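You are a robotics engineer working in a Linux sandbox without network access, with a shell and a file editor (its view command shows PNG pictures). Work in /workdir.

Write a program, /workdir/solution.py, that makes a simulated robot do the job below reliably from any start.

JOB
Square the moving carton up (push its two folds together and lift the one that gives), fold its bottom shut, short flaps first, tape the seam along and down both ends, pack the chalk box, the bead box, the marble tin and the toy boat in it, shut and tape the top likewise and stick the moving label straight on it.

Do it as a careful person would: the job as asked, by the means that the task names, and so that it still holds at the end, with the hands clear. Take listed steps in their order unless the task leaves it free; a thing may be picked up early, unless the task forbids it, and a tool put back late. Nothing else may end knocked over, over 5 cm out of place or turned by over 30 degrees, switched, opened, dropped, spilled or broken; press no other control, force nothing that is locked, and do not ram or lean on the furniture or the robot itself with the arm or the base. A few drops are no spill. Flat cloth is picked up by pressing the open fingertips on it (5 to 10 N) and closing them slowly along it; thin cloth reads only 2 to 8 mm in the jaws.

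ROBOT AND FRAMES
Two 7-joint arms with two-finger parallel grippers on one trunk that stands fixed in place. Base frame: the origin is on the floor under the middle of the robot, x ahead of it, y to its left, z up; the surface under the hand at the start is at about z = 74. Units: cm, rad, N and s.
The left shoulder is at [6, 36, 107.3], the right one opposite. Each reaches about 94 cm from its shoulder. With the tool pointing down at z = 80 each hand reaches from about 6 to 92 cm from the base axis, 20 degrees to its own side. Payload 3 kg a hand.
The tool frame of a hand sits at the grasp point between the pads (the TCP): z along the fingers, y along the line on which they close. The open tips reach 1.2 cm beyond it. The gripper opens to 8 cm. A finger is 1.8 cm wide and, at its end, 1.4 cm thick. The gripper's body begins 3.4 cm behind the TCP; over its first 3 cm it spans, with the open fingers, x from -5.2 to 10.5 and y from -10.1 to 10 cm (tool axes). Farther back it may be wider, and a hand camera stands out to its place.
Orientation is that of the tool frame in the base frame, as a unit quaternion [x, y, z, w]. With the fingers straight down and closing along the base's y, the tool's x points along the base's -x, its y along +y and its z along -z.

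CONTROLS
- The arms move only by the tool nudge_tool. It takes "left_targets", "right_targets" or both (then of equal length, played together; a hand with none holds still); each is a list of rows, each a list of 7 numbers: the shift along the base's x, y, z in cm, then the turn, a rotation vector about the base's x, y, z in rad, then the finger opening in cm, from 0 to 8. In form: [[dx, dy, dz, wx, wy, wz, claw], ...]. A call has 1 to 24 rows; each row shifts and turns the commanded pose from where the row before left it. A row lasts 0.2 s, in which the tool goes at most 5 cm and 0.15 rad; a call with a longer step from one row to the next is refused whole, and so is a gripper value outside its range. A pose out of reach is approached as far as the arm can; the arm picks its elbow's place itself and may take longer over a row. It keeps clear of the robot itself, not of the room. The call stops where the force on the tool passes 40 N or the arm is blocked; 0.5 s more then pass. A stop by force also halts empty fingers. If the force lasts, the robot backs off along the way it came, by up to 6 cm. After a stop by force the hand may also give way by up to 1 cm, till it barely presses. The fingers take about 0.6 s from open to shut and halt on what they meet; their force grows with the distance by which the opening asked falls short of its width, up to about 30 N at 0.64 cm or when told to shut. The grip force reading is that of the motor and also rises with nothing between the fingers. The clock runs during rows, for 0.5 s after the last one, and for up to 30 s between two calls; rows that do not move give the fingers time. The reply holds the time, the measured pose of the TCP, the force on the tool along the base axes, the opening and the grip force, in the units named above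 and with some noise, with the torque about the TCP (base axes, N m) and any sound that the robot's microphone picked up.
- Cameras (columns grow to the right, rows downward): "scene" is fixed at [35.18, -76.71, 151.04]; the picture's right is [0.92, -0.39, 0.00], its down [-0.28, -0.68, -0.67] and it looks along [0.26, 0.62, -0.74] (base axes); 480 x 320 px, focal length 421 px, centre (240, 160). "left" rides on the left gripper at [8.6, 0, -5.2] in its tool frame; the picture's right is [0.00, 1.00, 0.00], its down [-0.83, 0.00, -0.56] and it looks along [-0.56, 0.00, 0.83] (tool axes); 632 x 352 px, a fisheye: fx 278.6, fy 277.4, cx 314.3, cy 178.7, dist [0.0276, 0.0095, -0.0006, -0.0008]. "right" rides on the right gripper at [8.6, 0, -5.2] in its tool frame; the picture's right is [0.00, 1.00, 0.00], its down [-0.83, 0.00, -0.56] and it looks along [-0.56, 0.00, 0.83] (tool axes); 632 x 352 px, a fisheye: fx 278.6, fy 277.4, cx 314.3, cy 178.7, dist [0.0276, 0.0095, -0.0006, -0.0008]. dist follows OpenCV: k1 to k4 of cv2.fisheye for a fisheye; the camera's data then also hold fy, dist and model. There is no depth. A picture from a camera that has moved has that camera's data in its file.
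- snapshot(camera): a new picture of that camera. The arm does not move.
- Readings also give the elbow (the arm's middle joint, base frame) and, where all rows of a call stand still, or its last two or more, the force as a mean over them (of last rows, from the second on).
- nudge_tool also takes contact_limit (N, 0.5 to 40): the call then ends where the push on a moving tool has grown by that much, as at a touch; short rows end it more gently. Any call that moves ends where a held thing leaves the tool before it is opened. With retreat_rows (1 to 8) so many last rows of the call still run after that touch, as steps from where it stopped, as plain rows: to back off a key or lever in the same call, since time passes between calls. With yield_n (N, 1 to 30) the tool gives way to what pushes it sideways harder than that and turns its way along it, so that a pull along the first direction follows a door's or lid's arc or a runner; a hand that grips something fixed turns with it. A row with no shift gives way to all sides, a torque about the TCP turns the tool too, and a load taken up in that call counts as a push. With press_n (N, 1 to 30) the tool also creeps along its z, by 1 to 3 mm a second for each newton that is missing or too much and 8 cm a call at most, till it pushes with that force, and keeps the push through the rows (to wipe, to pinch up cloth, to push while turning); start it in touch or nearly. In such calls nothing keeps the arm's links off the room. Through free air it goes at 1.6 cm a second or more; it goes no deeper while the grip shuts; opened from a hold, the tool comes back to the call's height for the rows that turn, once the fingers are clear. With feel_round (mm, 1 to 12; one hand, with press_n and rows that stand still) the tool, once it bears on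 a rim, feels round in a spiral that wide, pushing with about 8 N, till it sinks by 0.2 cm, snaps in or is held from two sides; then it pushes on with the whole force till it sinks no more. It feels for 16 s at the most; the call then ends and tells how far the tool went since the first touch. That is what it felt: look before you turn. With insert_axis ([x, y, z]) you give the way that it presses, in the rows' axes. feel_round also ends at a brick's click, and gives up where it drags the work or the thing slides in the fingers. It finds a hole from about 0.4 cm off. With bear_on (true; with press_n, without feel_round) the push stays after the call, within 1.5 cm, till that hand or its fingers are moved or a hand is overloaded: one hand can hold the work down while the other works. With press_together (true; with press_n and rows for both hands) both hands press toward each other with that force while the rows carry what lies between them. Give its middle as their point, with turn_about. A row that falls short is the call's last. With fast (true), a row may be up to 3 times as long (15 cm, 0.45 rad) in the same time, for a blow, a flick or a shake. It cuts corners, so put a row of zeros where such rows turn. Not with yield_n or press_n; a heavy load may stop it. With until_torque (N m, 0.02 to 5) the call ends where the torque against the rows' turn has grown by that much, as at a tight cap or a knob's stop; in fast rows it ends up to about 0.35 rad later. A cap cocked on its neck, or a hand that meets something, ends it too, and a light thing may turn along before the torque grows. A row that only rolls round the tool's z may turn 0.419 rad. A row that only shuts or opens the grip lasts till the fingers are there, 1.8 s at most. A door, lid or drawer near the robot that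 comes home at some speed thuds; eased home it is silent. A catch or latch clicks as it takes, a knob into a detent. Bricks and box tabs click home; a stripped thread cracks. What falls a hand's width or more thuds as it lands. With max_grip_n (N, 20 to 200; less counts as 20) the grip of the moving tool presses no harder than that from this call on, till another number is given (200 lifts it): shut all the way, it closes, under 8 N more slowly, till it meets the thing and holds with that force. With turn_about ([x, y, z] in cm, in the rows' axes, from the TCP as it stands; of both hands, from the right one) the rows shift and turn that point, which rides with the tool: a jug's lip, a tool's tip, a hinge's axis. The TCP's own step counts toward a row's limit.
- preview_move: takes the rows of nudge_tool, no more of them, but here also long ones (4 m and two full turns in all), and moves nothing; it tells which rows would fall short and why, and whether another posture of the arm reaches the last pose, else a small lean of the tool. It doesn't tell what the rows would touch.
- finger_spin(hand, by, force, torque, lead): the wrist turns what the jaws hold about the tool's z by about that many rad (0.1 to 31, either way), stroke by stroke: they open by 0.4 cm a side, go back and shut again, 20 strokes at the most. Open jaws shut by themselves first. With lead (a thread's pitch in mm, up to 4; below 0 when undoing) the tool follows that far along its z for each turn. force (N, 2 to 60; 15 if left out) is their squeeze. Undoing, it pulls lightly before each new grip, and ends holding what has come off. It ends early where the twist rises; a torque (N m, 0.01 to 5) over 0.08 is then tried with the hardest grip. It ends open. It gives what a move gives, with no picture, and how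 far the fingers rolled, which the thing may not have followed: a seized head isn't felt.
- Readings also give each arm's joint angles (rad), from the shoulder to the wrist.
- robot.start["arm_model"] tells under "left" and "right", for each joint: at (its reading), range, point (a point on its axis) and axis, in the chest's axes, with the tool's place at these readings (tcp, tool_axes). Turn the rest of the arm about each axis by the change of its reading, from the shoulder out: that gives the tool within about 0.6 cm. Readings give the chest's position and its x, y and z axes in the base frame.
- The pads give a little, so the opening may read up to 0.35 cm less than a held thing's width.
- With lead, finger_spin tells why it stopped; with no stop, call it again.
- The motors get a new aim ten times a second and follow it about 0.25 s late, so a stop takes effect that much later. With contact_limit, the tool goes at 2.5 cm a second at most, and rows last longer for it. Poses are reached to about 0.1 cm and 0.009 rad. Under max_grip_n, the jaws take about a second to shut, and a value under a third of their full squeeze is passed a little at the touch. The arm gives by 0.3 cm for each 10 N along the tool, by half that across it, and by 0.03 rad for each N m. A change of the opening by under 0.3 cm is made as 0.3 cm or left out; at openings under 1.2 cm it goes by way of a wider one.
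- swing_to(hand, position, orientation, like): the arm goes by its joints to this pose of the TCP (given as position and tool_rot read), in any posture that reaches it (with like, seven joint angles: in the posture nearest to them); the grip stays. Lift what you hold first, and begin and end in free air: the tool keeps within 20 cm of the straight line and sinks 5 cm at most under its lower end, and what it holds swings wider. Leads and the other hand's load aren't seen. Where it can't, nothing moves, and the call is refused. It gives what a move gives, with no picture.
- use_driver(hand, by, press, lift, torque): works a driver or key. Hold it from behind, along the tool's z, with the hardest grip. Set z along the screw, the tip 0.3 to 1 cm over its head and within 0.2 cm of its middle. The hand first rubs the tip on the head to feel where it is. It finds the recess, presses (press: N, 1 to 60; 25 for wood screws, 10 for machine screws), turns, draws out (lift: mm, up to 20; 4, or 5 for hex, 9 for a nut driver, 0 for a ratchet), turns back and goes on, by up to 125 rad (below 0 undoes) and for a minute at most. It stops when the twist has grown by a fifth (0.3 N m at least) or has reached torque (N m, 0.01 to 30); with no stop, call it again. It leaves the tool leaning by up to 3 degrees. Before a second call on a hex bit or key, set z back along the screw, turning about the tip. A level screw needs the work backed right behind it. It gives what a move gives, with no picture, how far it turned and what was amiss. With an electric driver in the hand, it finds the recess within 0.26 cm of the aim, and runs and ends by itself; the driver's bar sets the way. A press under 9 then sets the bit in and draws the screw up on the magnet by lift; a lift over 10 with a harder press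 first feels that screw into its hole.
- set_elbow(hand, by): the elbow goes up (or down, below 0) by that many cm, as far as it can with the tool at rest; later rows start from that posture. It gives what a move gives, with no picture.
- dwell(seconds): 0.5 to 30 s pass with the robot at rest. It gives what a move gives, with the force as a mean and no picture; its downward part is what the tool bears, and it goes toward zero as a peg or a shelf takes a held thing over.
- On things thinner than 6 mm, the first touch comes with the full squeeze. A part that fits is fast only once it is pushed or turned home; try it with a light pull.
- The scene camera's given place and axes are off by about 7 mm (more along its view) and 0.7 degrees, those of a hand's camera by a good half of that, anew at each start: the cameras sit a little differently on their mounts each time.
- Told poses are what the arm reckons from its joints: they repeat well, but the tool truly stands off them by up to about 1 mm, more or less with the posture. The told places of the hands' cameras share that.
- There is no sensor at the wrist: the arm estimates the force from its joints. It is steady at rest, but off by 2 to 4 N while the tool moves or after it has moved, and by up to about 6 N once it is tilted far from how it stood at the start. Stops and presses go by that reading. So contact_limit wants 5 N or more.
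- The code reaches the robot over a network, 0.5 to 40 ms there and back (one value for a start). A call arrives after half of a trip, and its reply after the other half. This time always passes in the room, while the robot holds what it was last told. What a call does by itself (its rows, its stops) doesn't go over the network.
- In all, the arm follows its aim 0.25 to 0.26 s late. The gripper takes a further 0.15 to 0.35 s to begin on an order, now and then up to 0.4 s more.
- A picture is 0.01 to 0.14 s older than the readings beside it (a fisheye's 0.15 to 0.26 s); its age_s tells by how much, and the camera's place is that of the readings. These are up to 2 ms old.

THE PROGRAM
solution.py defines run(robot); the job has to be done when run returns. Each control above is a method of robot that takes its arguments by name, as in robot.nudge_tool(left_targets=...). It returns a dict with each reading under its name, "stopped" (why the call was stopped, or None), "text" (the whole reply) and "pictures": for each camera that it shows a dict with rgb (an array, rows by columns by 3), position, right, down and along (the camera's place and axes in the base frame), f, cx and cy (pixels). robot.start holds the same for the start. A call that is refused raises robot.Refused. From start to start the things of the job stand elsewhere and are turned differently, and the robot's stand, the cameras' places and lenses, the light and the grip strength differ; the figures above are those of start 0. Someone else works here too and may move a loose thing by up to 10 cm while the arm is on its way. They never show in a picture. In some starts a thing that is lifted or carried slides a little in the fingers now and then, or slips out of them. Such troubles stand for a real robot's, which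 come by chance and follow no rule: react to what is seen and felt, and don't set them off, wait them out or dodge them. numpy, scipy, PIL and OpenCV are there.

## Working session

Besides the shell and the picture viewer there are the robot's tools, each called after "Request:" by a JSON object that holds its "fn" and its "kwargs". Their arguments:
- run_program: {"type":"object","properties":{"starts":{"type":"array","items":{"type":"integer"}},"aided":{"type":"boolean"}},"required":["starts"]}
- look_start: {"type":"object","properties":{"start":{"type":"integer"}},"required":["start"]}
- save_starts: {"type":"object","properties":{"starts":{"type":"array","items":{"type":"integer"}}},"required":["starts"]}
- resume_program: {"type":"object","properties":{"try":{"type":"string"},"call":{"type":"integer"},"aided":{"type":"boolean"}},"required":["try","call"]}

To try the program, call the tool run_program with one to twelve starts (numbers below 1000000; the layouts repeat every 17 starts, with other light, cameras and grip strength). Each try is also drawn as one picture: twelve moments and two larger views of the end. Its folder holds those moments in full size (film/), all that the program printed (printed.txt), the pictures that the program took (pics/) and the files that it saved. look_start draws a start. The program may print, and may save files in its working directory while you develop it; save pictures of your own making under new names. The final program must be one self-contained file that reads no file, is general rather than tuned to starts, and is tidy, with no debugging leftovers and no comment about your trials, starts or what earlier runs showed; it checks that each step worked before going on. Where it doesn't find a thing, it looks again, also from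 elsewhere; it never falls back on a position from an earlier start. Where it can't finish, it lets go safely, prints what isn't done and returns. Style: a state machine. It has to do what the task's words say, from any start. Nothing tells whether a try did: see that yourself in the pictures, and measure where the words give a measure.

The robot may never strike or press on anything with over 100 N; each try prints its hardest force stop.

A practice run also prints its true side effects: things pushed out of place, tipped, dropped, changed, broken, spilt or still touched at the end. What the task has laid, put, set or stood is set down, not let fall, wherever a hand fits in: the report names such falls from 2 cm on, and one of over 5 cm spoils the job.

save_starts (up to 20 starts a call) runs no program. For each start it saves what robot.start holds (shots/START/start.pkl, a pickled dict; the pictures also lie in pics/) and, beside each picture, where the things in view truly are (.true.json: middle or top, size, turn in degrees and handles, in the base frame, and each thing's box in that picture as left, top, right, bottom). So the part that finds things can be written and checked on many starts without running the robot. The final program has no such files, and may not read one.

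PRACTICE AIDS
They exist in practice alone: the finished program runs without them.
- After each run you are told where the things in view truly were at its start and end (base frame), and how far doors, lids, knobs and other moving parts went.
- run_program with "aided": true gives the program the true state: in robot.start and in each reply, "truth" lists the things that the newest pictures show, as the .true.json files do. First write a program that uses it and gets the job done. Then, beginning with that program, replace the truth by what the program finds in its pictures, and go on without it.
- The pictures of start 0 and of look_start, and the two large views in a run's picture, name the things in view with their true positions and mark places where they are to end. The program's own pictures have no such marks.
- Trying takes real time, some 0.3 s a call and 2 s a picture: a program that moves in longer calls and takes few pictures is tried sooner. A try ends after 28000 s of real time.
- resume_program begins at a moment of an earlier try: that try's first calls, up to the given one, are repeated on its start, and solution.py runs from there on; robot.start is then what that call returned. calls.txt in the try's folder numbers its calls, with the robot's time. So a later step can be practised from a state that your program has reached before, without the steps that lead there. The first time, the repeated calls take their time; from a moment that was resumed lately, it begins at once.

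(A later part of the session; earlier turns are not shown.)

```bash
cd /workdir && cat src/c_arms.py src/e_eyes.py
```

```text
# ---------------------------------------------------------------- moving the arms

class Arms:
    """Keeps the commanded poses and the newest readings, and turns lists of poses into rows."""

    def __init__(self, robot):
        self.robot = robot
        self.readings = dict(robot.start)
        self.load = self.lost = None        # the hand that carries something, and where something last slipped out
        self.aim = {hand: self.pose(hand) for hand in HANDS}
        self.claw = {hand: float(np.clip(self.opening(hand), 0, 8)) for hand in HANDS}

    def call(self, name, **arguments):
        reply = getattr(self.robot, name)(**arguments)
        self.readings.update(reply)
        if "left the tool" in str(reply.get("stopped")):
            self.aim = {hand: self.pose(hand) for hand in HANDS}
            self.load, self.lost = None, self.load and self.aim[self.load][0]
            raise Trouble("what was held has slipped out")
        return reply

    def pose(self, hand):
        return (np.array(self.readings[hand + "_position"], float),
                Rotation.from_quat(self.readings[hand + "_tool_rot"]).as_matrix())

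    def force(self, hand):
        return np.array(self.readings[hand + "_force"], float)

    def opening(self, hand):
        return float(self.readings[hand + "_opening"])

    def joints(self, hand):
        return np.array(self.readings[hand + "_joint angles"], float)

    def rows(self, ways, step, angle):
        """Rows for ways, each a list of (position, orientation[, opening]); their n-th poses are reached together."""
        out = {hand: [] for hand in ways}
        at = {hand: (*self.aim[hand], self.claw[hand]) for hand in ways}
        for i in range(max(map(len, ways.values()))):
            goal = {hand: (*way[i], at[hand][2])[:3] if i < len(way) else at[hand] for hand, way in ways.items()}
            legs = {hand: leg(at[hand], goal[hand]) for hand in ways}
            n = max(pieces(by, step, angle) for by in legs.values())
            for hand, by in legs.items():
                out[hand] += [[*map(float, by / n), float(goal[hand][2])]] * n
            at = goal
        return out

    def move(self, ways, step=4.8, angle=0.145, hold=0, strict=True, **options):
        """Plays the ways. Returns whether they ran to their end; if strict, anything else is trouble."""
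        rows = self.rows(ways, step, angle)
        rows = {hand: r + [[0.0] * 6 + r[-1][6:]] * hold for hand, r in rows.items()}
        for first in range(0, len(next(iter(rows.values()))), 24):
            part = {hand: r[first:first + 24] for hand, r in rows.items()}
            reply = self.call("nudge_tool", **{hand + "_targets": r for hand, r in part.items()}, **options)
            short = bool(reply["stopped"]) or "out of reach" in reply["text"]
            for hand, r in part.items():
                self.claw[hand] = r[-1][6]
                self.aim[hand] = self.pose(hand) if short else reduce(advanced, r, self.aim[hand])
            if short:
                if strict:
                    raise Trouble("a move ended early (%s)" % (reply["stopped"] or "out of reach"))
                return False
        return True

    def grip(self, openings, **options):
        return self.move({hand: [(*self.aim[hand], c)] for hand, c in openings.items()}, **options)

    def swing(self, hand, pose, like):
        """Goes to a pose by the joints. Returns False if the arm finds no way there."""
        try:
            reply = self.call("swing_to", hand=hand, position=list(map(float, pose[0])), like=list(map(float, like)),
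                              orientation=list(map(float, Rotation.from_matrix(pose[1]).as_quat())))
        except self.robot.Refused:
            return False
        self.aim[hand] = self.pose(hand)
        if reply["stopped"]:
            raise Trouble("the %s arm was stopped on its way" % hand)
        return True

    def route(self, hand, goal, floor, load=None):
        """Swings to a posture, by way of another one where that keeps the arm over the floor and off the other."""
        other = body_points(OTHER[hand], self.joints(OTHER[hand]))
        for attempt in range(6):
            now = self.joints(hand)
            spread = np.random.default_rng(attempt).normal(size=(400, 7)) * np.linspace(0.1 * attempt, 1.2, 400)[:, None]
            via = np.clip((now + goal) / 2 + spread, JOINT_LOW + 0.1, JOINT_HIGH - 0.1)
            share = np.linspace(0, 1, 12)[:, None, None]
            points = body_points(hand, np.concatenate([now + share * (via - now), via + share * (goal - via)]), load)
            apart = np.linalg.norm(points[..., None, :] - other, axis=-1).min(-1)
            room = np.stack([points[..., 2] - floor, apart - 16 - attempt,
                             np.hypot(points[..., 0], points[..., 1]) - 22 - 2 * attempt], -1)
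            lack = np.maximum(0, np.minimum(0, np.minimum(room[0], room[-1])) - room).max((0, 2, 3))
            travel = np.linalg.norm(np.diff(points[:, :, 0], axis=0), axis=-1).sum(0)
            best = np.argmin(lack + np.linalg.norm(via - now, axis=1) + np.linalg.norm(goal - via, axis=1) + 0.03 * travel)
            way = stops(now, via[best]) + stops(via[best], goal) if best > 20 or attempt else stops(now, goal)
            if all(self.swing(hand, mirrored(hand, forward(q)[:2]), q) for q in way):
                return
            eased = np.clip(self.joints(hand), JOINT_LOW + 0.3, JOINT_HIGH - 0.3)
            self.move({hand: [(self.aim[hand][0] + UP, mirrored(hand, forward(eased)[:2])[1])]}, strict=False)
        raise Trouble("the %s arm finds no way" % hand)

    def reaches(self, hand, poses):
        """Whether the joints let the arm follow some poses from here when it picks its elbow's place itself."""
        poses = [self.aim[hand], *(poses[round(i)] for i in np.linspace(0, len(poses) - 1, min(len(poses), 24)))]
        rows = [[*map(float, leg(first, second)), self.claw[hand]] for first, second in zip(poses, poses[1:])]
        try:
            text = self.call("preview_move", **{hand + "_targets": rows})["text"]
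        except self.robot.Refused:
            return True
        return "at its end" not in text and "stretched" not in text

    def openings(self, hand, poses):
        """A few unlike postures from which to follow some poses, the best first. None stands for a plain move."""
        now, choices = self.joints(hand), postures(hand, poses[0])
        if not len(choices):
            raise Trouble("a place is out of the %s arm's reach" % hand)
        room, found = follow(hand, choices, poses)[0], []
        if follow(hand, now[None], [self.aim[hand], *poses])[0][0] >= min(0.15, room.max() - 0.05):
            found = [None] * self.reaches(hand, poses)
        score = np.minimum(room, 0.4) - 0.03 * np.abs(choices - now).sum(1)
        for i in np.argsort(-score):
            if room[i] > min(0.05, room.max() - 0.1) and all(q is None or np.linalg.norm(q - choices[i]) > 0.9 for q in found):
                found.append(choices[i])
        return found[:3]

    def enter(self, plans, floor=98.0, load=None):
        """Takes each hand through free air to the first of its poses, in a posture that can follow the others."""
        def plainly(hands):
            if self.move({hand: plans[hand][:1] for hand in hands}, strict=False):
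                return True
            if self.readings["stopped"]:
                raise Trouble("something is in the way of the arms")
            return False

        def parted(poses):
            room = max(0, 40 - np.linalg.norm(poses[LEFT][0] - poses[RIGHT][0])) / 2
            return {hand: raised(poses[hand], room * vec(0, SIDE[hand], 0.2)) for hand in HANDS}

        goals = {hand: self.openings(hand, poses) for hand, poses in plans.items()}
        if all(found[0] is None for found in goals.values()) and plainly(plans):
            return
        firsts = {hand: poses[:1] for hand, poses in plans.items()}
        if len(plans) > 1 and not self.load:
            self.move({hand: [pose] for hand, pose in parted(self.aim).items()}, strict=False)
            plans = {hand: [pose, *plans[hand]] for hand, pose in parted({h: plans[h][0] for h in HANDS}).items()}
        for hand, poses in plans.items():
            for goal in self.openings(hand, poses):
                if goal is not None:
                    self.route(hand, goal, floor, load)
                if plainly([hand]) and (goal is None or len(poses) == 1 or self.reaches(hand, poses[1:])):
                    break
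            if np.linalg.norm(self.pose(hand)[0] - poses[0][0]) > 1:
                raise Trouble("the %s arm does not get to its place" % hand)
        self.move(firsts)

    def glide(self, hand, poses, last):
        """Swings through poses while the posture changes evenly into the one given for the last of them."""
        first = self.joints(hand)
        for i, pose in enumerate(poses, 1):
            choices = postures(hand, pose, 400)
            apart = np.linalg.norm(choices - first - (last - first) * i / len(poses), axis=1)
            if not self.swing(hand, pose, choices[np.argmin(apart)]):
                self.move({hand: [pose]}, step=2, angle=0.08)

    def feel(self, hand, direction, force, most, free=None):
        """Goes on in short steps till the hand presses with a force. Returns how far it went.

        The list free holds, and gathers, readings of the force without a touch.
        """
        free, gone = free or [self.force(hand)], 0.0
        while gone < most:
            push = (np.median(free, 0) - self.force(hand)) @ direction
            if push > force:
                break
            if push < force / 2:
                free.append(self.force(hand))
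            self.move({hand: [raised(self.aim[hand], 0.25 * direction)]}, hold=2, strict=False)
            gone += 0.25
        return gone

    def picture(self, camera):
        return self.call("snapshot", camera=camera)["pictures"][camera]




# ---------------------------------------------------------------- finding things

class Eyes:
    def __init__(self, arms):
        self.arms = arms
        self.cameras = {hand: Camera() for hand in HANDS}
        self.first, self.newest, self.boards = [], [], {}

    def look(self, hands=HANDS):
        at = {hand: (*self.arms.pose(hand), self.arms.opening(hand)) for hand in HANDS}
        self.newest = [View(self.cameras[hand], self.arms.picture(hand), at[hand], at[OTHER[hand]]) for hand in hands]
        return self.newest

    def seek(self, hands, find):
        """Finds something in new pictures. Where it does not show, the hands look again from other places."""
        home = {hand: self.arms.aim[hand] for hand in hands}
        for shift in ((-4, 3, 4), (4, -3, 9), (-6, -5, 14), None):
            try:
                return find(self.look(hands))
            except Trouble:
                if shift is None:
                    raise
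                self.arms.move({hand: [raised(home[hand], shift)] for hand in hands}, strict=False)

    def layout(self, views):
        """Fits of the flat carton and of both boards."""
        fits = []
        for shape, colour, size in ((flat_carton, "card", (37, 25)), (board, "yellow", (35, 30)),
                                    (board, "brown", (35, 30))):
            place, filled = find_patch(views, colour, size, vec(65, 0, TABLE + 1), 72, 0.6)
            if filled < 0.15:
                raise Trouble("nothing %s is in view" % colour)
            fits.append(Fit(shape, colour, views, (place.x, place.y, place.yaw), (9, 9, 30), 1))
        settle(fits, (10, 6))
        return fits

    @staticmethod
    def by_slots(flat, views):
        """The flat carton's place, headed away from the fold that is nearer to its upper slots."""
        def darkness(place):
            points = np.array([[place(a - 3.5, side * b, 1) for a in np.arange(-2, 2.1, 0.2)]
                               for side in (-1, 1) for b in np.arange(6, 12, 0.5)])
            light = np.concatenate([view.sample(view.tint[..., 2], at)[view.sample(view.free, at).min(1) > 0.9]
                                    for view, at in ((view, view.project(points)) for view in views)])
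            return np.mean(np.median(light, 1) - light.min(1)) if len(light) else 0.15

        return max((flat, flat.moved(yaw=180)), key=darkness).facing(-90, 360)

    def survey(self):
        self.first = self.look()
        return self.layout(self.first)[0].place

    def calibrate(self):
        """Looks a second time with the hands turned, which shows how the cameras sit on their mounts."""
        views = self.first + self.look()
        fits = self.layout(views)
        settle(fits, (6, 4, 4), list(self.cameras.values()))
        if min(fit.agreement for fit in fits) < 0.55 or fits[0].agreement < 0.7:
            raise Trouble("the views of the table disagree")
        self.boards = {"yellow": fits[1].place, "brown": fits[2].place}
        return self.by_slots(fits[0].place, views)

    def front(self):
        return self.boards["brown"].x - 17.5

    def lane(self):
        """The free stretch of y between the near halves of the boards."""
        rim = np.array([(17.5 * a, 15 * b) for s in np.linspace(-1, 1, 40) for t in (-1, 1) for a, b in ((s, t), (t, s))])
        brown, yellow = (np.array([self.boards[name](*p) for p in rim]) for name in ("brown", "yellow"))
        return brown[brown[:, 0] < self.front() + 18, 1].max(), yellow[yellow[:, 0] < self.front() + 18, 1].min()

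    @staticmethod
    def locate(what, shape, colour, views, guesses, spread, enough=0.6, choices=()):
        """Fits a shape where it is expected or, failing that, round there. Its last values may have choices."""
        fits = []
        for reach, swing in ((0, 0), (3, 10), (12, 40)):
            for values in guesses:
                fit = Fit(shape, colour, views, values, spread)
                fits.append(settle([fit.search(reach, swing) if reach else fit]))
                for which, some in enumerate(choices, len(values) - len(choices)):
                    fit.sweep(which, some)
                if choices:
                    settle([fit])
            best = max(fits, key=lambda fit: fit.agreement)
            if best.agreement > enough + 0.1:
                break
        if best.agreement < enough:
            raise Trouble("the %s is not where it should be" % what)
        return best

    def confirm(self, what, hands, shape, colour, values, spread=()):
        """A last look before the touch, in case someone has moved the thing."""
        fit = settle([Fit(shape, colour, self.look(hands), values, (1, 1, 3, *spread), 0.4)])
        if fit.agreement < 0.25 or np.hypot(*(fit.values - values)[:2]) > 1.3:
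            raise Trouble("the %s is no longer where it was" % what)

    @staticmethod
    def either_way(what, shape, colour, views, patch, offset, enough):
        """Fits a small level shape whose origin lies an offset ahead of a patch, which may be headed either way."""
        fits = [Fit(shape, colour, views, way.moved(a=offset).values, (3, 3, 15), 0.4)
                for way in (patch, patch.moved(yaw=180))]
        best = max((settle([fit.search(1.6, 15)]) for fit in fits), key=lambda fit: fit.support)
        if best.agreement < enough:
            raise Trouble("the %s is not in view" % what)
        return best

    def lying(self, hands, fold):
        """The place of the lying carton's left fold, and how far it is open."""
        def find(views):
            fit = self.locate("carton", lying_carton, "card", views, [(*fold.values, shear) for shear in (2, 20, 46)],
                              (5, 5, 15, 5))
            if len(hands) > 1:
                self.boards["yellow"] = self.locate("toys' board", board, "yellow", views, [self.boards["yellow"].values],
                                                    (3, 3, 5), 0.4).place
            return fit.place, fit.values[3]

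        return self.seek(hands, find)

    def box(self, hands, bottom_up, guesses, choices=()):
        """The place of the standing carton, the angle between its walls and the angles of its upper flaps."""
        fit = self.seek(hands, lambda views: self.locate("carton", partial(standing_carton, bottom_up), "card", views,
                                                         guesses, (3, 3, 10, 10, *[15] * 4), 0.55, choices))
        return fit.place, fit.values[3], fit.values[4:]

    def untaped(self, box, top):
        """The parts of the shut carton where the colour over the seam does not stand out from the card beside it."""
        def taped(point):
            def stands_out(view):
                pixels = view.project(point + np.outer((-4, 4, -0.9, 0.9), box.b))
                tints = view.sample(view.tint[..., :2], pixels)
                return view.sample(view.free, pixels).min() * np.linalg.norm(tints[2:] - tints[:2], axis=1).min() > 0.08

            return any(stands_out(view) for view, side in zip(self.newest, SIDE.values())
                       if side * box.local(point)[0] > -11)

        parts = {"seam": [box(a, 0, top) for a in steps(-10, 10, 1)]}
        parts.update({hand + " end": [box(side * (11 + CARD), 0, top - z) for z in steps(1.4, 4, 0.3)]
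                      for hand, side in SIDE.items()})
        return [name for name, points in parts.items() if np.mean([taped(point) for point in points]) < 0.85]

    def floor(self, place):
        """The height of what a thing at a place lies on."""
        return BOARD * any((np.abs(board.local(place())[:2]) < (18, 15.5)).all() for board in self.boards.values())

    def gun_height(self, place):
        return self.floor(place.moved(a=6)) + GUN_HEIGHT

    def gun(self, around, reach):
        def find(views):
            handle, _ = find_patch(views, "red", (13, 2.6), around(0, 0, BOARD + GUN_HEIGHT + 1), reach, 0.4)
            gun = self.either_way("tape gun", partial(level, GUN, BOARD + GUN_HEIGHT), "red", views, handle, 3.9, 0.6).place
            return self.locate("tape gun", partial(level, GUN, self.gun_height(gun)), "red", views, [gun.values],
                               (3, 3, 15), 0.4).place

        return self.seek([RIGHT], find)

    def gun_in_hand(self):
        """The gun's pose in the right hand's axes: it can slide along the pads and turn between them."""
        def held(along, up, pitch):
            return compose(inverse(GUN_GRIP), (vec(along, 0, up), turn(Y, pitch)))

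        hand = self.arms.pose(RIGHT)
        fit = Fit(lambda *slip: posed(GUN, compose(hand, held(*slip))), "red", self.look([RIGHT]), (0, 0, 0),
                  (2, 2, 10), 0.25)
        if settle([fit], (40, 20, 8, 4)).agreement < 0.3:
            raise Trouble("the tape gun is not seen in the hand")
        return held(*fit.values)

    def toy(self, toy, around, reach):
        def find(views):
            patch, _ = find_patch(views, toy.colour, toy.size, around(0, 0, BOARD + toy.grip), reach, 0.3, False)
            return self.either_way(toy.name, partial(level, toy.slabs, self.floor(patch)), toy.colour, views, patch, 0,
                                   0.5).place

        return self.seek([LEFT], find)

    def packed(self, toy, box):
        """Whether the toy shows inside the carton."""
        place, filled = find_patch(self.look([LEFT]), toy.colour, (3, 2.5), box(0, 0, 4), 14, 0.4, False)
        return filled > 0.4 and (np.abs(box.local(place())[:2]) < (11, 7.5)).all()

    def label(self, hand, around, height):
        """The place of the label that lies flat at a height."""
        def find(views):
            band, _ = find_patch(views, "green", (2.8, 7.6), around(0, 0, height), 20, 0.3, False)
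            return self.either_way("label", partial(level, LABEL, height), "label", views, band, -4.3, 0.55).place

        return self.seek([hand], find)

    def label_in_hand(self):
        """The label's pose in the right hand's axes."""
        def held(along, aside, twist):
            return compose(inverse(LABEL_GRIP), (vec(along, aside, 0), turn(UP, twist)))

        hand = self.arms.pose(RIGHT)
        fit = Fit(lambda *slip: posed(posed(BAND, (0 * X, turn(Y, slip[3]))), compose(hand, held(*slip[:3]))), "green",
                  self.look([LEFT]), (0, 0, 0, 9), (1, 2, 15, 4), 0.25)
        if settle([fit], (40, 20, 8, 4)).agreement < 0.5:
            raise Trouble("the label is not seen in the hand")
        return held(*fit.values[:3])
```

```bash
cd /workdir && cat src/d_view.py src/z_dev.py dev/main.py dev/mk.py
```

```text
# ---------------------------------------------------------------- pictures

# Hue, its spread, and the least and most saturation, of the log colour ratios against the white table.
COLOURS = {"card": (57, 13, 0.17, 0.62), "yellow": (79, 11, 0.25, 0.9), "brown": (36, 13, 0.15, 0.45),
           "blue": (-133, 22, 0.25, 3), "purple": (-64, 25, 0.25, 3), "red": (3, 20, 0.45, 3),
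           "teal": (-178, 22, 0.25, 3), "green": (151, 18, 0.4, 3), "roll": (57, 14, 0.55, 3)}
HAND_BALLS = [*((0, y, -6.5, 3.9) for y in (-7.5, -3.7, 0, 3.7, 7.5)), (9, 0, -6.8, 3.6),
              *((0, 0, z, 5.2) for z in (-12, -17, -22, -27))]


class Camera:
    """What is learnt about a hand's camera: its white, and a shift and turn of its mount in its own axes."""

    def __init__(self):
        self.white, self.mount = None, np.zeros(6)


class View:
    """A picture from a hand's camera."""

    def __init__(self, camera, picture, own, other):
        self.camera, self.position = camera, np.array(picture["position"], float)
        self.axes = Rotation.from_matrix(np.column_stack([picture[k] for k in ("right", "down", "along")])).as_matrix()
        self.focal, self.centre = vec(picture["f"], picture["fy"]), vec(picture["cx"], picture["cy"])
        self.lens = np.r_[np.array(picture["dist"], float)[::-1], 1]
        self.rgb = cv2.GaussianBlur(np.asarray(picture["rgb"], np.float32), (0, 0), 0.8)
        self.free = self.unblocked(own, other)
        light = np.log(self.rgb + 4)
        self.tint = np.dstack([light[..., 0] - light[..., 1], light[..., 1] - light[..., 2], light[..., 1]])
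        if camera.white is None:
            table = self.sample(self.tint, self.project(grid(vec(65, 0, TABLE), 30, 50, 1))).reshape(-1, 3)
            table = table[(np.hypot(*(table[:, :2] - vec(0.04, 0.09)).T) < 0.2) & (np.abs(table[:, 2] - 4.5) < 1.03)]
            if len(table) < 50:
                raise Trouble("the table is not in view")
            camera.white = np.median(table[table[:, 2] >= np.median(table[:, 2])], 0).astype(np.float32)
        self.tint -= camera.white

    def unblocked(self, own, other):
        """Where the picture shows neither the lens's rim nor a hand; each is a position, axes and an opening."""
        free = np.zeros(self.rgb.shape[:2], np.uint8)
        cv2.circle(free, tuple(map(int, self.centre)), int(self.focal[0] * 1.1), 1, -1)
        free[-22:] = free[:3] = 0
        for side in (-1, 1):
            finger = [(x, side * (own[2] / 2 + y), z) for x in (-1.1, 1.1) for y, z in
                      ((-0.2, 1.35), (1.6, 1.35), (-0.2, -1.2), (3.3, -2), (0.3, -3.4), (4.5, -3.4))]
            corners = self.project(own[0] + np.array(finger) @ own[1].T).astype(np.int32)
            cv2.fillConvexPoly(free, cv2.convexHull(corners), 0)
        fingers = [(0, side * (other[2] / 2 + radius - 0.5), z, radius) for side in (-1, 1)
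                   for z, radius in ((0.4, 1.2), (-1, 1.3), (-2.6, 1.7))]
        for *middle, radius in fingers + HAND_BALLS:
            point = other[0] + other[1] @ middle
            if unit(point - self.position) @ self.axes[:, 2] > 0.1:
                size = self.focal[0] * radius / np.linalg.norm(point - self.position)
                cv2.circle(free, tuple(map(int, self.project(point))), int(size), 0, -1)
        return cv2.erode(free, np.ones((9, 9), np.uint8)).astype(np.float32)

    def eye(self, mount=None):
        mount = self.camera.mount if mount is None else mount
        return self.position + self.axes @ mount[:3], self.axes @ Rotation.from_rotvec(mount[3:]).as_matrix()

    def project(self, points, mount=None):
        position, axes = self.eye(mount)
        d = (points - position) @ axes
        off = np.hypot(d[..., 0], d[..., 1]) + 1e-9
        angle = np.minimum(np.arctan2(off, d[..., 2]), 1.6)
        return self.centre + self.focal * d[..., :2] * (angle * np.polyval(self.lens, angle ** 2) / off)[..., None]

    def rays(self, pixels):
        d = (pixels - self.centre) / self.focal
        angle = bent = np.linalg.norm(d, axis=-1, keepdims=True) + 1e-9
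        for _ in range(5):
            angle = bent / np.polyval(self.lens, angle ** 2)
        return np.concatenate([d * np.sin(angle) / bent, np.cos(angle)], -1) @ self.eye()[1].T

    @staticmethod
    def sample(image, pixels):
        where = pixels.reshape(len(pixels), -1, 2).astype(np.float32)
        return cv2.remap(image, where, None, cv2.INTER_LINEAR).reshape(pixels.shape[:-1] + image.shape[2:])

    def like(self, colour):
        """How much each pixel has a colour, from 0 to 1."""
        strength = np.hypot(self.tint[..., 0], self.tint[..., 1])
        if colour == "white":
            return np.clip((0.2 - strength) / 0.1, 0, 1) * np.clip((self.tint[..., 2] + 0.9) / 0.5, 0, 1)
        if colour == "label":
            return np.minimum(1, self.like("white") + self.like("green"))
        hue, spread, least, most = COLOURS[colour]
        off = wrap(np.degrees(np.arctan2(self.tint[..., 1], self.tint[..., 0])) - hue) / spread
        return (np.clip((strength - least) / 0.12 + 0.5, 0, 1) * np.clip((most - strength) / 0.12 + 0.5, 0, 1)
                / (1 + off ** 4)).astype(np.float32)


def grid(middle, half_x, half_y, cell):
    x, y = np.meshgrid(np.arange(-half_x, half_x + 0.01, cell), np.arange(-half_y, half_y + 0.01, cell))
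    return middle + np.stack([x, y, 0 * x], -1)


def find_patch(views, colour, size, middle, reach, cell, plain=True):
    """The place, and how well it is filled, of the level rectangle of a size that best covers a colour."""
    points = grid(middle, reach, reach, cell)
    pixels = [view.project(points) for view in views]
    seen = [view.sample(view.free, at) for view, at in zip(views, pixels)]
    score = sum(s * view.sample(1.2 * view.like(colour) - 0.2 - 0.6 * plain * view.like("white"), at)
                for view, at, s in zip(views, pixels, seen))
    score = score / np.maximum(sum(seen), 1)
    best, centre = (-1, None), ((len(points) - 1) / 2,) * 2
    for yaw in range(-90, 90, 3):
        spin = cv2.getRotationMatrix2D(centre, yaw, 1)
        filled = cv2.blur(cv2.warpAffine(score, spin, score.shape), [int(s / cell) | 1 for s in size])
        _, most, _, at = cv2.minMaxLoc(filled)
        if most > best[0]:
            best = most, Place(*middle[:2], yaw).moved(*(np.array(at) - centre) * cell)
    return best[1], best[0]


# ---------------------------------------------------------------- fitting shapes to outlines
# A shape is an array of slabs, each a corner and three edges.

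def block(x, y, z):
    return np.array([[(x[0], y[0], z[0]), (x[1] - x[0]) * X, (y[1] - y[0]) * Y, (z[1] - z[0]) * UP]])


def disc(x, y, radius, z):
    bar = block(0.978 * radius * vec(-1, 1), 0.262 * radius * vec(-1, 1), z)
    return np.concatenate([posed(bar, (vec(x, y, 0), turn(UP, yaw))) for yaw in range(0, 180, 30)])


def posed(slabs, pose):
    return slabs @ pose[1].T + np.outer(vec(1, 0, 0, 0), pose[0])


def level(slabs, height, x, y, yaw):
    return posed(slabs, Place(x, y, yaw).pose(height))


def covered(view, slabs, pixels):
    """Whether the rays through some pixels meet any of the slabs."""
    own = np.linalg.inv(slabs[:, 1:])
    start = np.einsum("si,sij->sj", view.eye()[0] - slabs[:, 0], own)[:, None]
    along = np.einsum("ni,sij->snj", view.rays(pixels), own) + 1e-12
    first, second = -start / along, (1 - start) / along
    return (np.minimum(first, second).max(2) < np.maximum(first, second).min(2)).any(0)


def on_slabs(slabs, index, shares):
    return slabs[index, 0] + np.einsum("ni,nij->nj", shares, slabs[index, 1:])


def outline(view, slabs, spacing):
    """Points of a shape's outline in a view: their slab, their place on it, their pixel and the outward direction."""
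    eyes = np.einsum("si,sij->sj", view.eye()[0] - slabs[:, 0], np.linalg.inv(slabs[:, 1:]))
    found = []
    for i, eye in enumerate(eyes):
        facing = eye < 0, eye > 1
        for k, m, n in ((0, 1, 2), (1, 2, 0), (2, 0, 1)):
            count = int(np.linalg.norm(slabs[i, k + 1]) / spacing)
            for s, t in ((0, 0), (0, 1), (1, 0), (1, 1)):
                if count and facing[s][m] != facing[t][n]:
                    rows = np.zeros((count, 7))
                    rows[:, [0, 1 + m, 1 + n, 4 + k]] = i, s, t, 1
                    rows[:, 1 + k] = (np.arange(count) + 0.5) / count
                    found.append(rows)
    found = np.concatenate(found)
    index, shares, edge = found[:, 0].astype(int), found[:, 1:4], found[:, 4:]
    pixels = view.project(on_slabs(slabs, index, shares))
    along = view.project(on_slabs(slabs, index, shares + 0.01 * edge)) - pixels
    inward = view.project(on_slabs(slabs, index, shares + 0.05 * (0.5 - shares) * (1 - edge))) - pixels
    normals = along[:, ::-1] * vec(1, -1) / (np.linalg.norm(along, axis=1, keepdims=True) + 1e-9)
    normals *= -np.sign((normals * inward).sum(1, keepdims=True))
    keep = (view.sample(view.free, pixels) > 0.9) & ~covered(view, slabs, pixels + 2.5 * normals)
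    return index[keep], shares[keep], pixels[keep], normals[keep]


def edges(view, like, pixels, normals, reach):
    """How far outward from each pixel a colour ends, and how clearly."""
    offsets = np.arange(-reach - 4, reach + 4.1, 0.5)
    lines = pixels[:, None] + normals[:, None] * offsets[:, None]
    colour, rgb = view.sample(like, lines), view.sample(view.rgb, lines)
    step = (colour[:, :-16] + colour[:, 3:-13] - colour[:, 13:-3] - colour[:, 16:]) / 2
    step *= view.sample(view.free, lines)[:, 8:-8]
    sharp = np.linalg.norm(rgb[:, 6:-10] - rgb[:, 10:-6], axis=2)
    best = np.argmax(step * np.sqrt(sharp) * (1 - 0.4 * np.abs(offsets[8:-8]) / reach), 1)
    return offsets[8:-8][best], np.clip(step[np.arange(len(best)), best], 0, 1)


class Fit:
    """Values of a shape that make its outline meet the ends of a colour in some views."""

    def __init__(self, shape, colour, views, values, spread, spacing=0.8):
        self.shape, self.views, self.spacing = shape, views, spacing
        self.likes = [view.like(colour) for view in views]
        self.prior, self.spread = np.array(values, float), np.array(spread, float)
        self.values, self.pairs, self.agreement, self.support = self.prior, [], 0.0, 0.0

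    @property
    def place(self):
        return Place(*self.values[:3])

    def match(self, reach):
        slabs, self.pairs, agree = self.shape(*self.values), [], [np.zeros(12)]
        for view, like in zip(self.views, self.likes):
            index, shares, pixels, normals = outline(view, slabs, self.spacing)
            if len(index):
                offset, weight = edges(view, like, pixels, normals, reach)
                self.pairs.append((view, index, shares, pixels + offset[:, None] * normals, normals, weight))
                agree.append((np.abs(offset) < 2.1) & (weight > 0.25))
        self.agreement, self.support = np.concatenate(agree).mean(), (np.concatenate(agree) - 0.4).sum()

    def search(self, reach, swing):
        """Takes the first three values, a level place, to the best within a distance and an angle."""
        slabs, middle = self.shape(*self.values), vec(*self.values[:2], 0)
        shifts, yaws = grid(0 * UP, reach, reach, 0.8).reshape(-1, 1, 3), np.arange(-swing, swing + 1, 5)
        score = np.zeros((len(yaws), len(shifts)))
        for view, like in zip(self.views, self.likes):
            index, shares, _, normals = outline(view, slabs, 2 * self.spacing)
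            for row, yaw in zip(score, yaws if len(index) else ()):
                pixels = view.project((on_slabs(slabs, index, shares) - middle) @ turn(UP, yaw).T + middle + shifts)
                step = view.sample(like, pixels - 7 * normals) - view.sample(like, pixels + 7 * normals)
                row += (step * view.sample(view.free, pixels)).sum(1)
        i, j = np.unravel_index(np.argmax(score), score.shape)
        self.prior = self.values = np.r_[self.values[:3] + vec(*shifts[j, 0, :2], yaws[i]), self.values[3:]]
        return self

    def sweep(self, which, choices):
        """Takes one of the values to the best of some choices."""
        def evidence(choice):
            slabs, total = self.shape(*np.where(np.arange(len(self.values)) == which, choice, self.values)), 0
            for view, like in zip(self.views, self.likes):
                _, _, pixels, normals = outline(view, slabs, 2 * self.spacing)
                if len(pixels):
                    total += sum((view.sample(like, pixels - k * normals) - view.sample(like, pixels + k * normals)
                                  - 0.4).sum() for k in (4, 9))
            return total

        self.prior = self.values = self.values.copy()
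        self.values[which] = max(choices, key=evidence)

    def misses(self, values, mounts, scale):
        slabs, out = self.shape(*values), [(values - self.prior) / self.spread * 3]
        for view, index, shares, pixels, normals, weight in self.pairs:
            miss = ((view.project(on_slabs(slabs, index, shares), mounts.get(view.camera)) - pixels) * normals).sum(1)
            out.append(weight * np.sign(miss) * scale * np.sqrt(np.log1p((miss / scale) ** 2)))
        return np.concatenate(out)


def settle(fits, reaches=(14, 8, 4, 4), cameras=()):
    """Refines some fits together, and with them the mounts of some cameras."""
    play = vec(0.27, 0.27, 0.27, 0.005, 0.005, 0.005)
    cuts = np.cumsum([len(fit.values) for fit in fits] + [6] * len(cameras))[:-1]
    for reach in reaches:
        def misses(values):
            parts = np.split(values, cuts)
            mounts = {camera: part * play for camera, part in zip(cameras, parts[len(fits):])}
            return np.concatenate([fit.misses(part, mounts, reach / 4) for fit, part in zip(fits, parts)]
                                  + [3 * part for part in parts[len(fits):]])

        for fit in fits:
            fit.match(reach)
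        start = np.concatenate([fit.values for fit in fits] + [camera.mount / play for camera in cameras])
        parts = np.split(least_squares(misses, start, max_nfev=6, x_scale="jac").x, cuts)
        for fit, part in zip(fits, parts):
            fit.values = part
        for camera, part in zip(cameras, parts[len(fits):]):
            camera.mount = part * play
    for fit in fits:
        fit.match(4)
    return fits[0]


# ---------------------------------------------------------------- the shapes of the things

def carton(origin, u, v, shear, first=(0, 0, 0, 0), second=(0, 0, 0, 0)):
    """Walls and flaps round the carton's middle; u is along a long wall. The flaps' angles are inward from straight."""
    w = np.cross(u, v)
    long, short = 22 * u, 15 * (cos(shear) * u + sin(shear) * v)
    corner, slabs = origin - (long + short) / 2, []
    for i, side in enumerate((long, short, -long, -short)):
        out = unit(np.cross(side, w))
        slabs.append([corner - WALL / 2 * w, side, CARD * out, WALL * w])
        for end, angle in ((w, first[i]), (-w, second[i])):
            thick = CARD * (out * cos(angle) + end * sin(angle))
            slabs.append([corner + (WALL * end + 0.5 * unit(side) + CARD * out - thick) / 2, side - 0.5 * unit(side),
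                          thick, FLAP * (end * cos(angle) - out * sin(angle))])
        corner = corner + side
    return np.array(slabs)


def lying_carton(x, y, yaw, shear=2):
    """Placed by its left fold."""
    fold = Place(x, y, yaw)
    return carton(fold(11 + 7.5 * cos(shear), 0, CARD + 7.5 * sin(shear)), fold.a, UP, shear)


def flat_carton(x, y, yaw):
    return lying_carton(*Place(x, y, yaw)(-18.5)[:2], yaw)


def standing_carton(bottom_up, x, y, yaw, shear, *flaps):
    """The upper flaps are in the order of their sides: b, -a, -b, a."""
    box = Place(x, y, yaw)
    middle = box(0, 0, RIM[bottom_up] - WALL / 2)
    return carton(middle, -box.a, -box.b, shear, flaps, [0 if bottom_up else 90] * 4)


board = partial(level, block((-17.5, 17.5), (-15, 15), (0, BOARD)), 0)

# The label has its green band toward x. The fingertips hold it at NIP, which is its origin while it is held.
LABEL, FEEDER, NIP = block((-5.7, 5.7), (-3.8, 3.8), (-0.02, 0)), 8.6, -3.9
BAND = block((2.85 - NIP, 5.7 - NIP), (-3.8, 3.8), (-0.02, 0))
LABEL_GRIP = -1.2 * X, tool(X, -Y)

# The gun's frame has its origin where the handle is held, x toward the roller and z along the roll's axis.
GUN = np.concatenate([block((-10.3, 2.6), (-1, 1), (-1.8, 1.2)), disc(8.4, 2.67, 3.7, (2.3, 2.6))])
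GUN_HEIGHT, ROLLER = 2.9, vec(19.05, -3.3, 0)
GUN_GRIP = np.zeros(3), turn(Y, -27) @ np.diag([1.0, -1, -1])
GUN_POINTS = np.array([ROLLER, (8.4, 8.2, 0), (-10.3, 0, 0)]) @ GUN_GRIP[1]


# A toy is held with the TCP at a height over its foot; its slot is where the TCP goes in the carton: a, b, z, and the
# hand's roll and lean, which keep its body and camera off the rim.
Toy = namedtuple("Toy", "name colour size slabs grip slot")
HULL = np.concatenate([block((-4.2, 3.2), (-2, 2), (0, 1.7)), [[(0.4, 0, 0), (2.8, -2, 0), (2.8, 2, 0), 1.7 * UP]]])
TOYS = (Toy("chalk box", "blue", (9.2, 5.4), block((-4.6, 4.6), (-2.7, 2.7), (0, 2.6)), 2.4, (0, -0.8, 2.95, 0, 22)),
        Toy("bead box", "purple", (7.8, 5), block((-3.9, 3.9), (-2.5, 2.5), (0, 3.4)), 3.3, (6.2, 0.8, 4.9, 23, 11)),
        Toy("marble tin", "red", (5.4, 5.4), disc(0, 0, 2.7, (0, 3.5)), 3.4, (-6.1, 0.8, 5.2, -21, 11)),
        Toy("toy boat", "teal", (8.6, 4), HULL, 1.8, (0, -0.3, 4.85, 0, 16)))
# ---- dev only
import pickle, json, time, traceback
np.set_printoptions(precision=1, suppress=True, linewidth=220)
_log=open('log.txt','w')
def log(*a): _log.write(' '.join(str(x) for x in a)+'\n'); _log.flush()
TRUTH={}; NCALL=[0]; QUIET=[False]
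def _f(v): return '['+' '.join('%.1f'%x for x in v)+']'
_call=Arms.call
def _logged(self,name,**kw):
    try: rep=_call(self,name,**kw)
    except Exception as e: log('REFUSED',name,e); raise
    NCALL[0]+=1
    if name=='snapshot':
        for t in rep.get('truth') or []: TRUTH[t['name']]=dict(t,n=NCALL[0])
        return rep
    if name=='preview_move':
        if 'short' in rep['text']: log('#%d preview'%NCALL[0],rep['text'][:220])
        return rep
    hs=[h for h in HANDS if h+'_targets' in kw or kw.get('hand')==h]
    ex=[l for l in rep['text'].split('\n') if not l.startswith(('t:','left_','right_','chest','left joints','right joints','stops so far'))]
    if not QUIET[0] or ex and not ex[0].startswith('heard'):
        log('#%d %.0fs%s'%(NCALL[0],rep['t'],' sw' if name=='swing_to' else ''),*['%s%s F%s o%.1f q%s'%(h[0].upper(),_f(self.pose(h)[0]),_f(self.force(h)),self.opening(h),_f(self.joints(h))) for h in hs],' | '.join(ex)[:200])
    return rep
Arms.call=_logged
import sys
def _pic(self,cam,_o=Arms.picture):
    pic=_o(self,cam); tr=self.readings.get('truth'); name='%03d_%s_%s'%(NCALL[0],STATE[0],cam[0])
    pickle.dump({'pic':pic,'truth':tr,'state':{k:v for k,v in self.readings.items() if k.startswith(('left','right','t'))and k!='truth'}},open(name+'.pkl','wb')); cv2.imwrite(name+'.png',pic['rgb'][:,:,::-1]); return pic
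Arms.picture=_pic; STATE=['']
def tell(*keys):
    for n,t in TRUTH.items():
        if any(k in n for k in keys) and t['n']>=NCALL[0]-1: log('   T',n,{k:v for k,v in t.items() if k in('centre','top','yaw','tilt','now','handles')})
def angles():
    c=TRUTH.get('moving carton'); i=TRUTH.get('moving carton inside'); new=lambda t:t and t['n']>=NCALL[0]-1
    log('   A',' '.join('%s=%.0f'%(''.join(w[0] for w in n.split()[2:]),t['now']) for n,t in sorted(TRUTH.items()) if 'now' in t and new(t) and abs(t['now'])>1.5), new(c) and (c['centre'],c['yaw'],c['tilt']), new(i) and i['top'])
def _settle(fits,*a,_o=settle,**k):
    r=_o(fits,*a,**k); log('   fit',*['%s %.2f'%(_f(f.values),f.agreement) for f in fits]); return r
settle=_settle
def _wrapeyes(name):
    o=getattr(Eyes,name)
    def w(self,*a,**k):
        try: return o(self,*a,**k)
        finally: angles()
    setattr(Eyes,name,w)
for _n in ('calibrate','lying','box','confirm'): _wrapeyes(_n)
def _gih(self,_o=Eyes.gun_in_hand):
    r=_o(self); t=TRUTH.get('red tape gun')
    if t and t['n']>=NCALL[0]-1:
        g=compose(self.arms.pose(RIGHT),r); log('   gun err centre',_f(g[0]+g[1]@vec(5,1.67,0)-t['centre']),'handle',_f(g[0]+g[1]@vec(-4.4,0,0)-t['handles'][0]))
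    return r
Eyes.gun_in_hand=_gih
def _gun(self,*a,_o=Eyes.gun):
    r=_o(self,*a); log('   gun centre',_f(r(5,1.67)),'%.1f'%r.yaw); tell('gun'); return r
Eyes.gun=_gun
def _toy(self,toy,*a,_o=Eyes.toy):
    r=_o(self,toy,*a); log('   toy',r and _f(r.values)); tell(toy.name); return r
Eyes.toy=_toy
def _pack(self,_o=Job.pack_toy):
    try: return _o(self)
    finally: tell('chalk','bead','tin','boat'); angles()
Job.pack_toy=_pack
def _look(self,*a,_o=Eyes.look):
    r=_o(self,*a)
    if 'label' in STATE[0]: tell('moving label')
    return r
Eyes.look=_look

def print(*a,_p=print): _p(*a); log('!!',*a)

def _conf(self,what,*a,_o=Eyes.confirm):
    log('   confirm',what,_f(a[3]))
    try: return _o(self,what,*a)
    finally:
        if 'carton' not in what: tell(what)
Eyes.confirm=_conf

RENAME={'find_toy':'take_toy'}
def run(robot):
    import base64
    job=Job(robot); state='survey'
    for t in robot.start.get('truth') or []: TRUTH[t['name']]=dict(t,n=0)
    if CHECK:
        ck=pickle.loads(base64.b64decode(CHECK)); state=ck['state']; NCALL[0]=ck['n']; TRUTH.update(ck['truth'])
        un=lambda v:Place(*v[1:]) if isinstance(v,tuple) and len(v)==4 and isinstance(v[0],str) and v[0]=='Place' else {k:un(x) for k,x in v.items()} if isinstance(v,dict) else v
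        job.__dict__.update(un(ck['job'])); job.visits=Counter(job.visits); job.arms.load,job.arms.lost=ck.get('load',(None,None)); job.toys=[t for t in TOYS if t.name in ck.get('toys',[t.name])]; state=RENAME.get(state,state); job.arms.aim,job.arms.claw=ck['aim'],ck['claw']; [job.eyes.cameras[h].__dict__.update(ck['cams'][h]) for h in HANDS]; job.eyes.__dict__.update(un(ck['eyes']))
    else: pickle.dump(robot.start,open('start.pkl','wb'))
    pk=lambda v:('Place',v.x,v.y,v.yaw) if isinstance(v,Place) else {k:pk(x) for k,x in v.items() if k not in('arms','eyes','toys')} if isinstance(v,dict) else v
    while state:
        STATE[0]=state; log('==',state,NCALL[0],'%.0fs'%job.arms.readings['t'])
        pickle.dump(dict(toys=[t.name for t in job.toys],state=state,n=NCALL[0],truth=TRUTH,job=pk(job.__dict__),cams={h:c.__dict__ for h,c in job.eyes.cameras.items()},eyes=pk({k:v for k,v in job.eyes.__dict__.items() if k not in('cameras','first','fits','newest')}),aim=job.arms.aim,load=(job.arms.load,job.arms.lost),claw=job.arms.claw),open('ck_%03d_%s.pkl'%(NCALL[0],state),'wb'))
        if state==STOP or not hasattr(job,state): break
        try: state=job.step(state) if hasattr(job,'step') else getattr(job,state)()
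        except Exception: log(traceback.format_exc()[-900:]); break
#!/usr/bin/env python3
# mk.py [stop=STATE] [from=RUN:STATE[:k]] [extra files]
import sys,glob,base64,os,py_compile
os.chdir('/workdir'); o=dict(a.split('=') for a in sys.argv[1:] if '=' in a); extra=[a for a in sys.argv[1:] if '=' not in a]
ck=''
if 'from' in o:
    r,st,*k=o['from'].split(':'); d=glob.glob('runs/%s*'%r)[0]; f=sorted(glob.glob(d+'/ck_*_%s.pkl'%st),key=lambda f:int(os.path.basename(f).split('_')[1]))[int(k[0]) if k else -1]
    ck=base64.b64encode(open(f,'rb').read()).decode(); print('resume',os.path.basename(d),int(os.path.basename(f).split('_')[1]))
src=''.join(open(f).read() for f in sorted(glob.glob('src/[a-y]_*.py'))+['src/z_dev.py']+extra+['dev/main.py'])
open('solution.py','w').write(src+'\nSTOP=%r\nCHECK=%r\n'%(o.get('stop'),ck)); py_compile.compile('solution.py',doraise=True)
```

```bash
cd /workdir && python3 dev/mk.py
```

```text
(no output)
```

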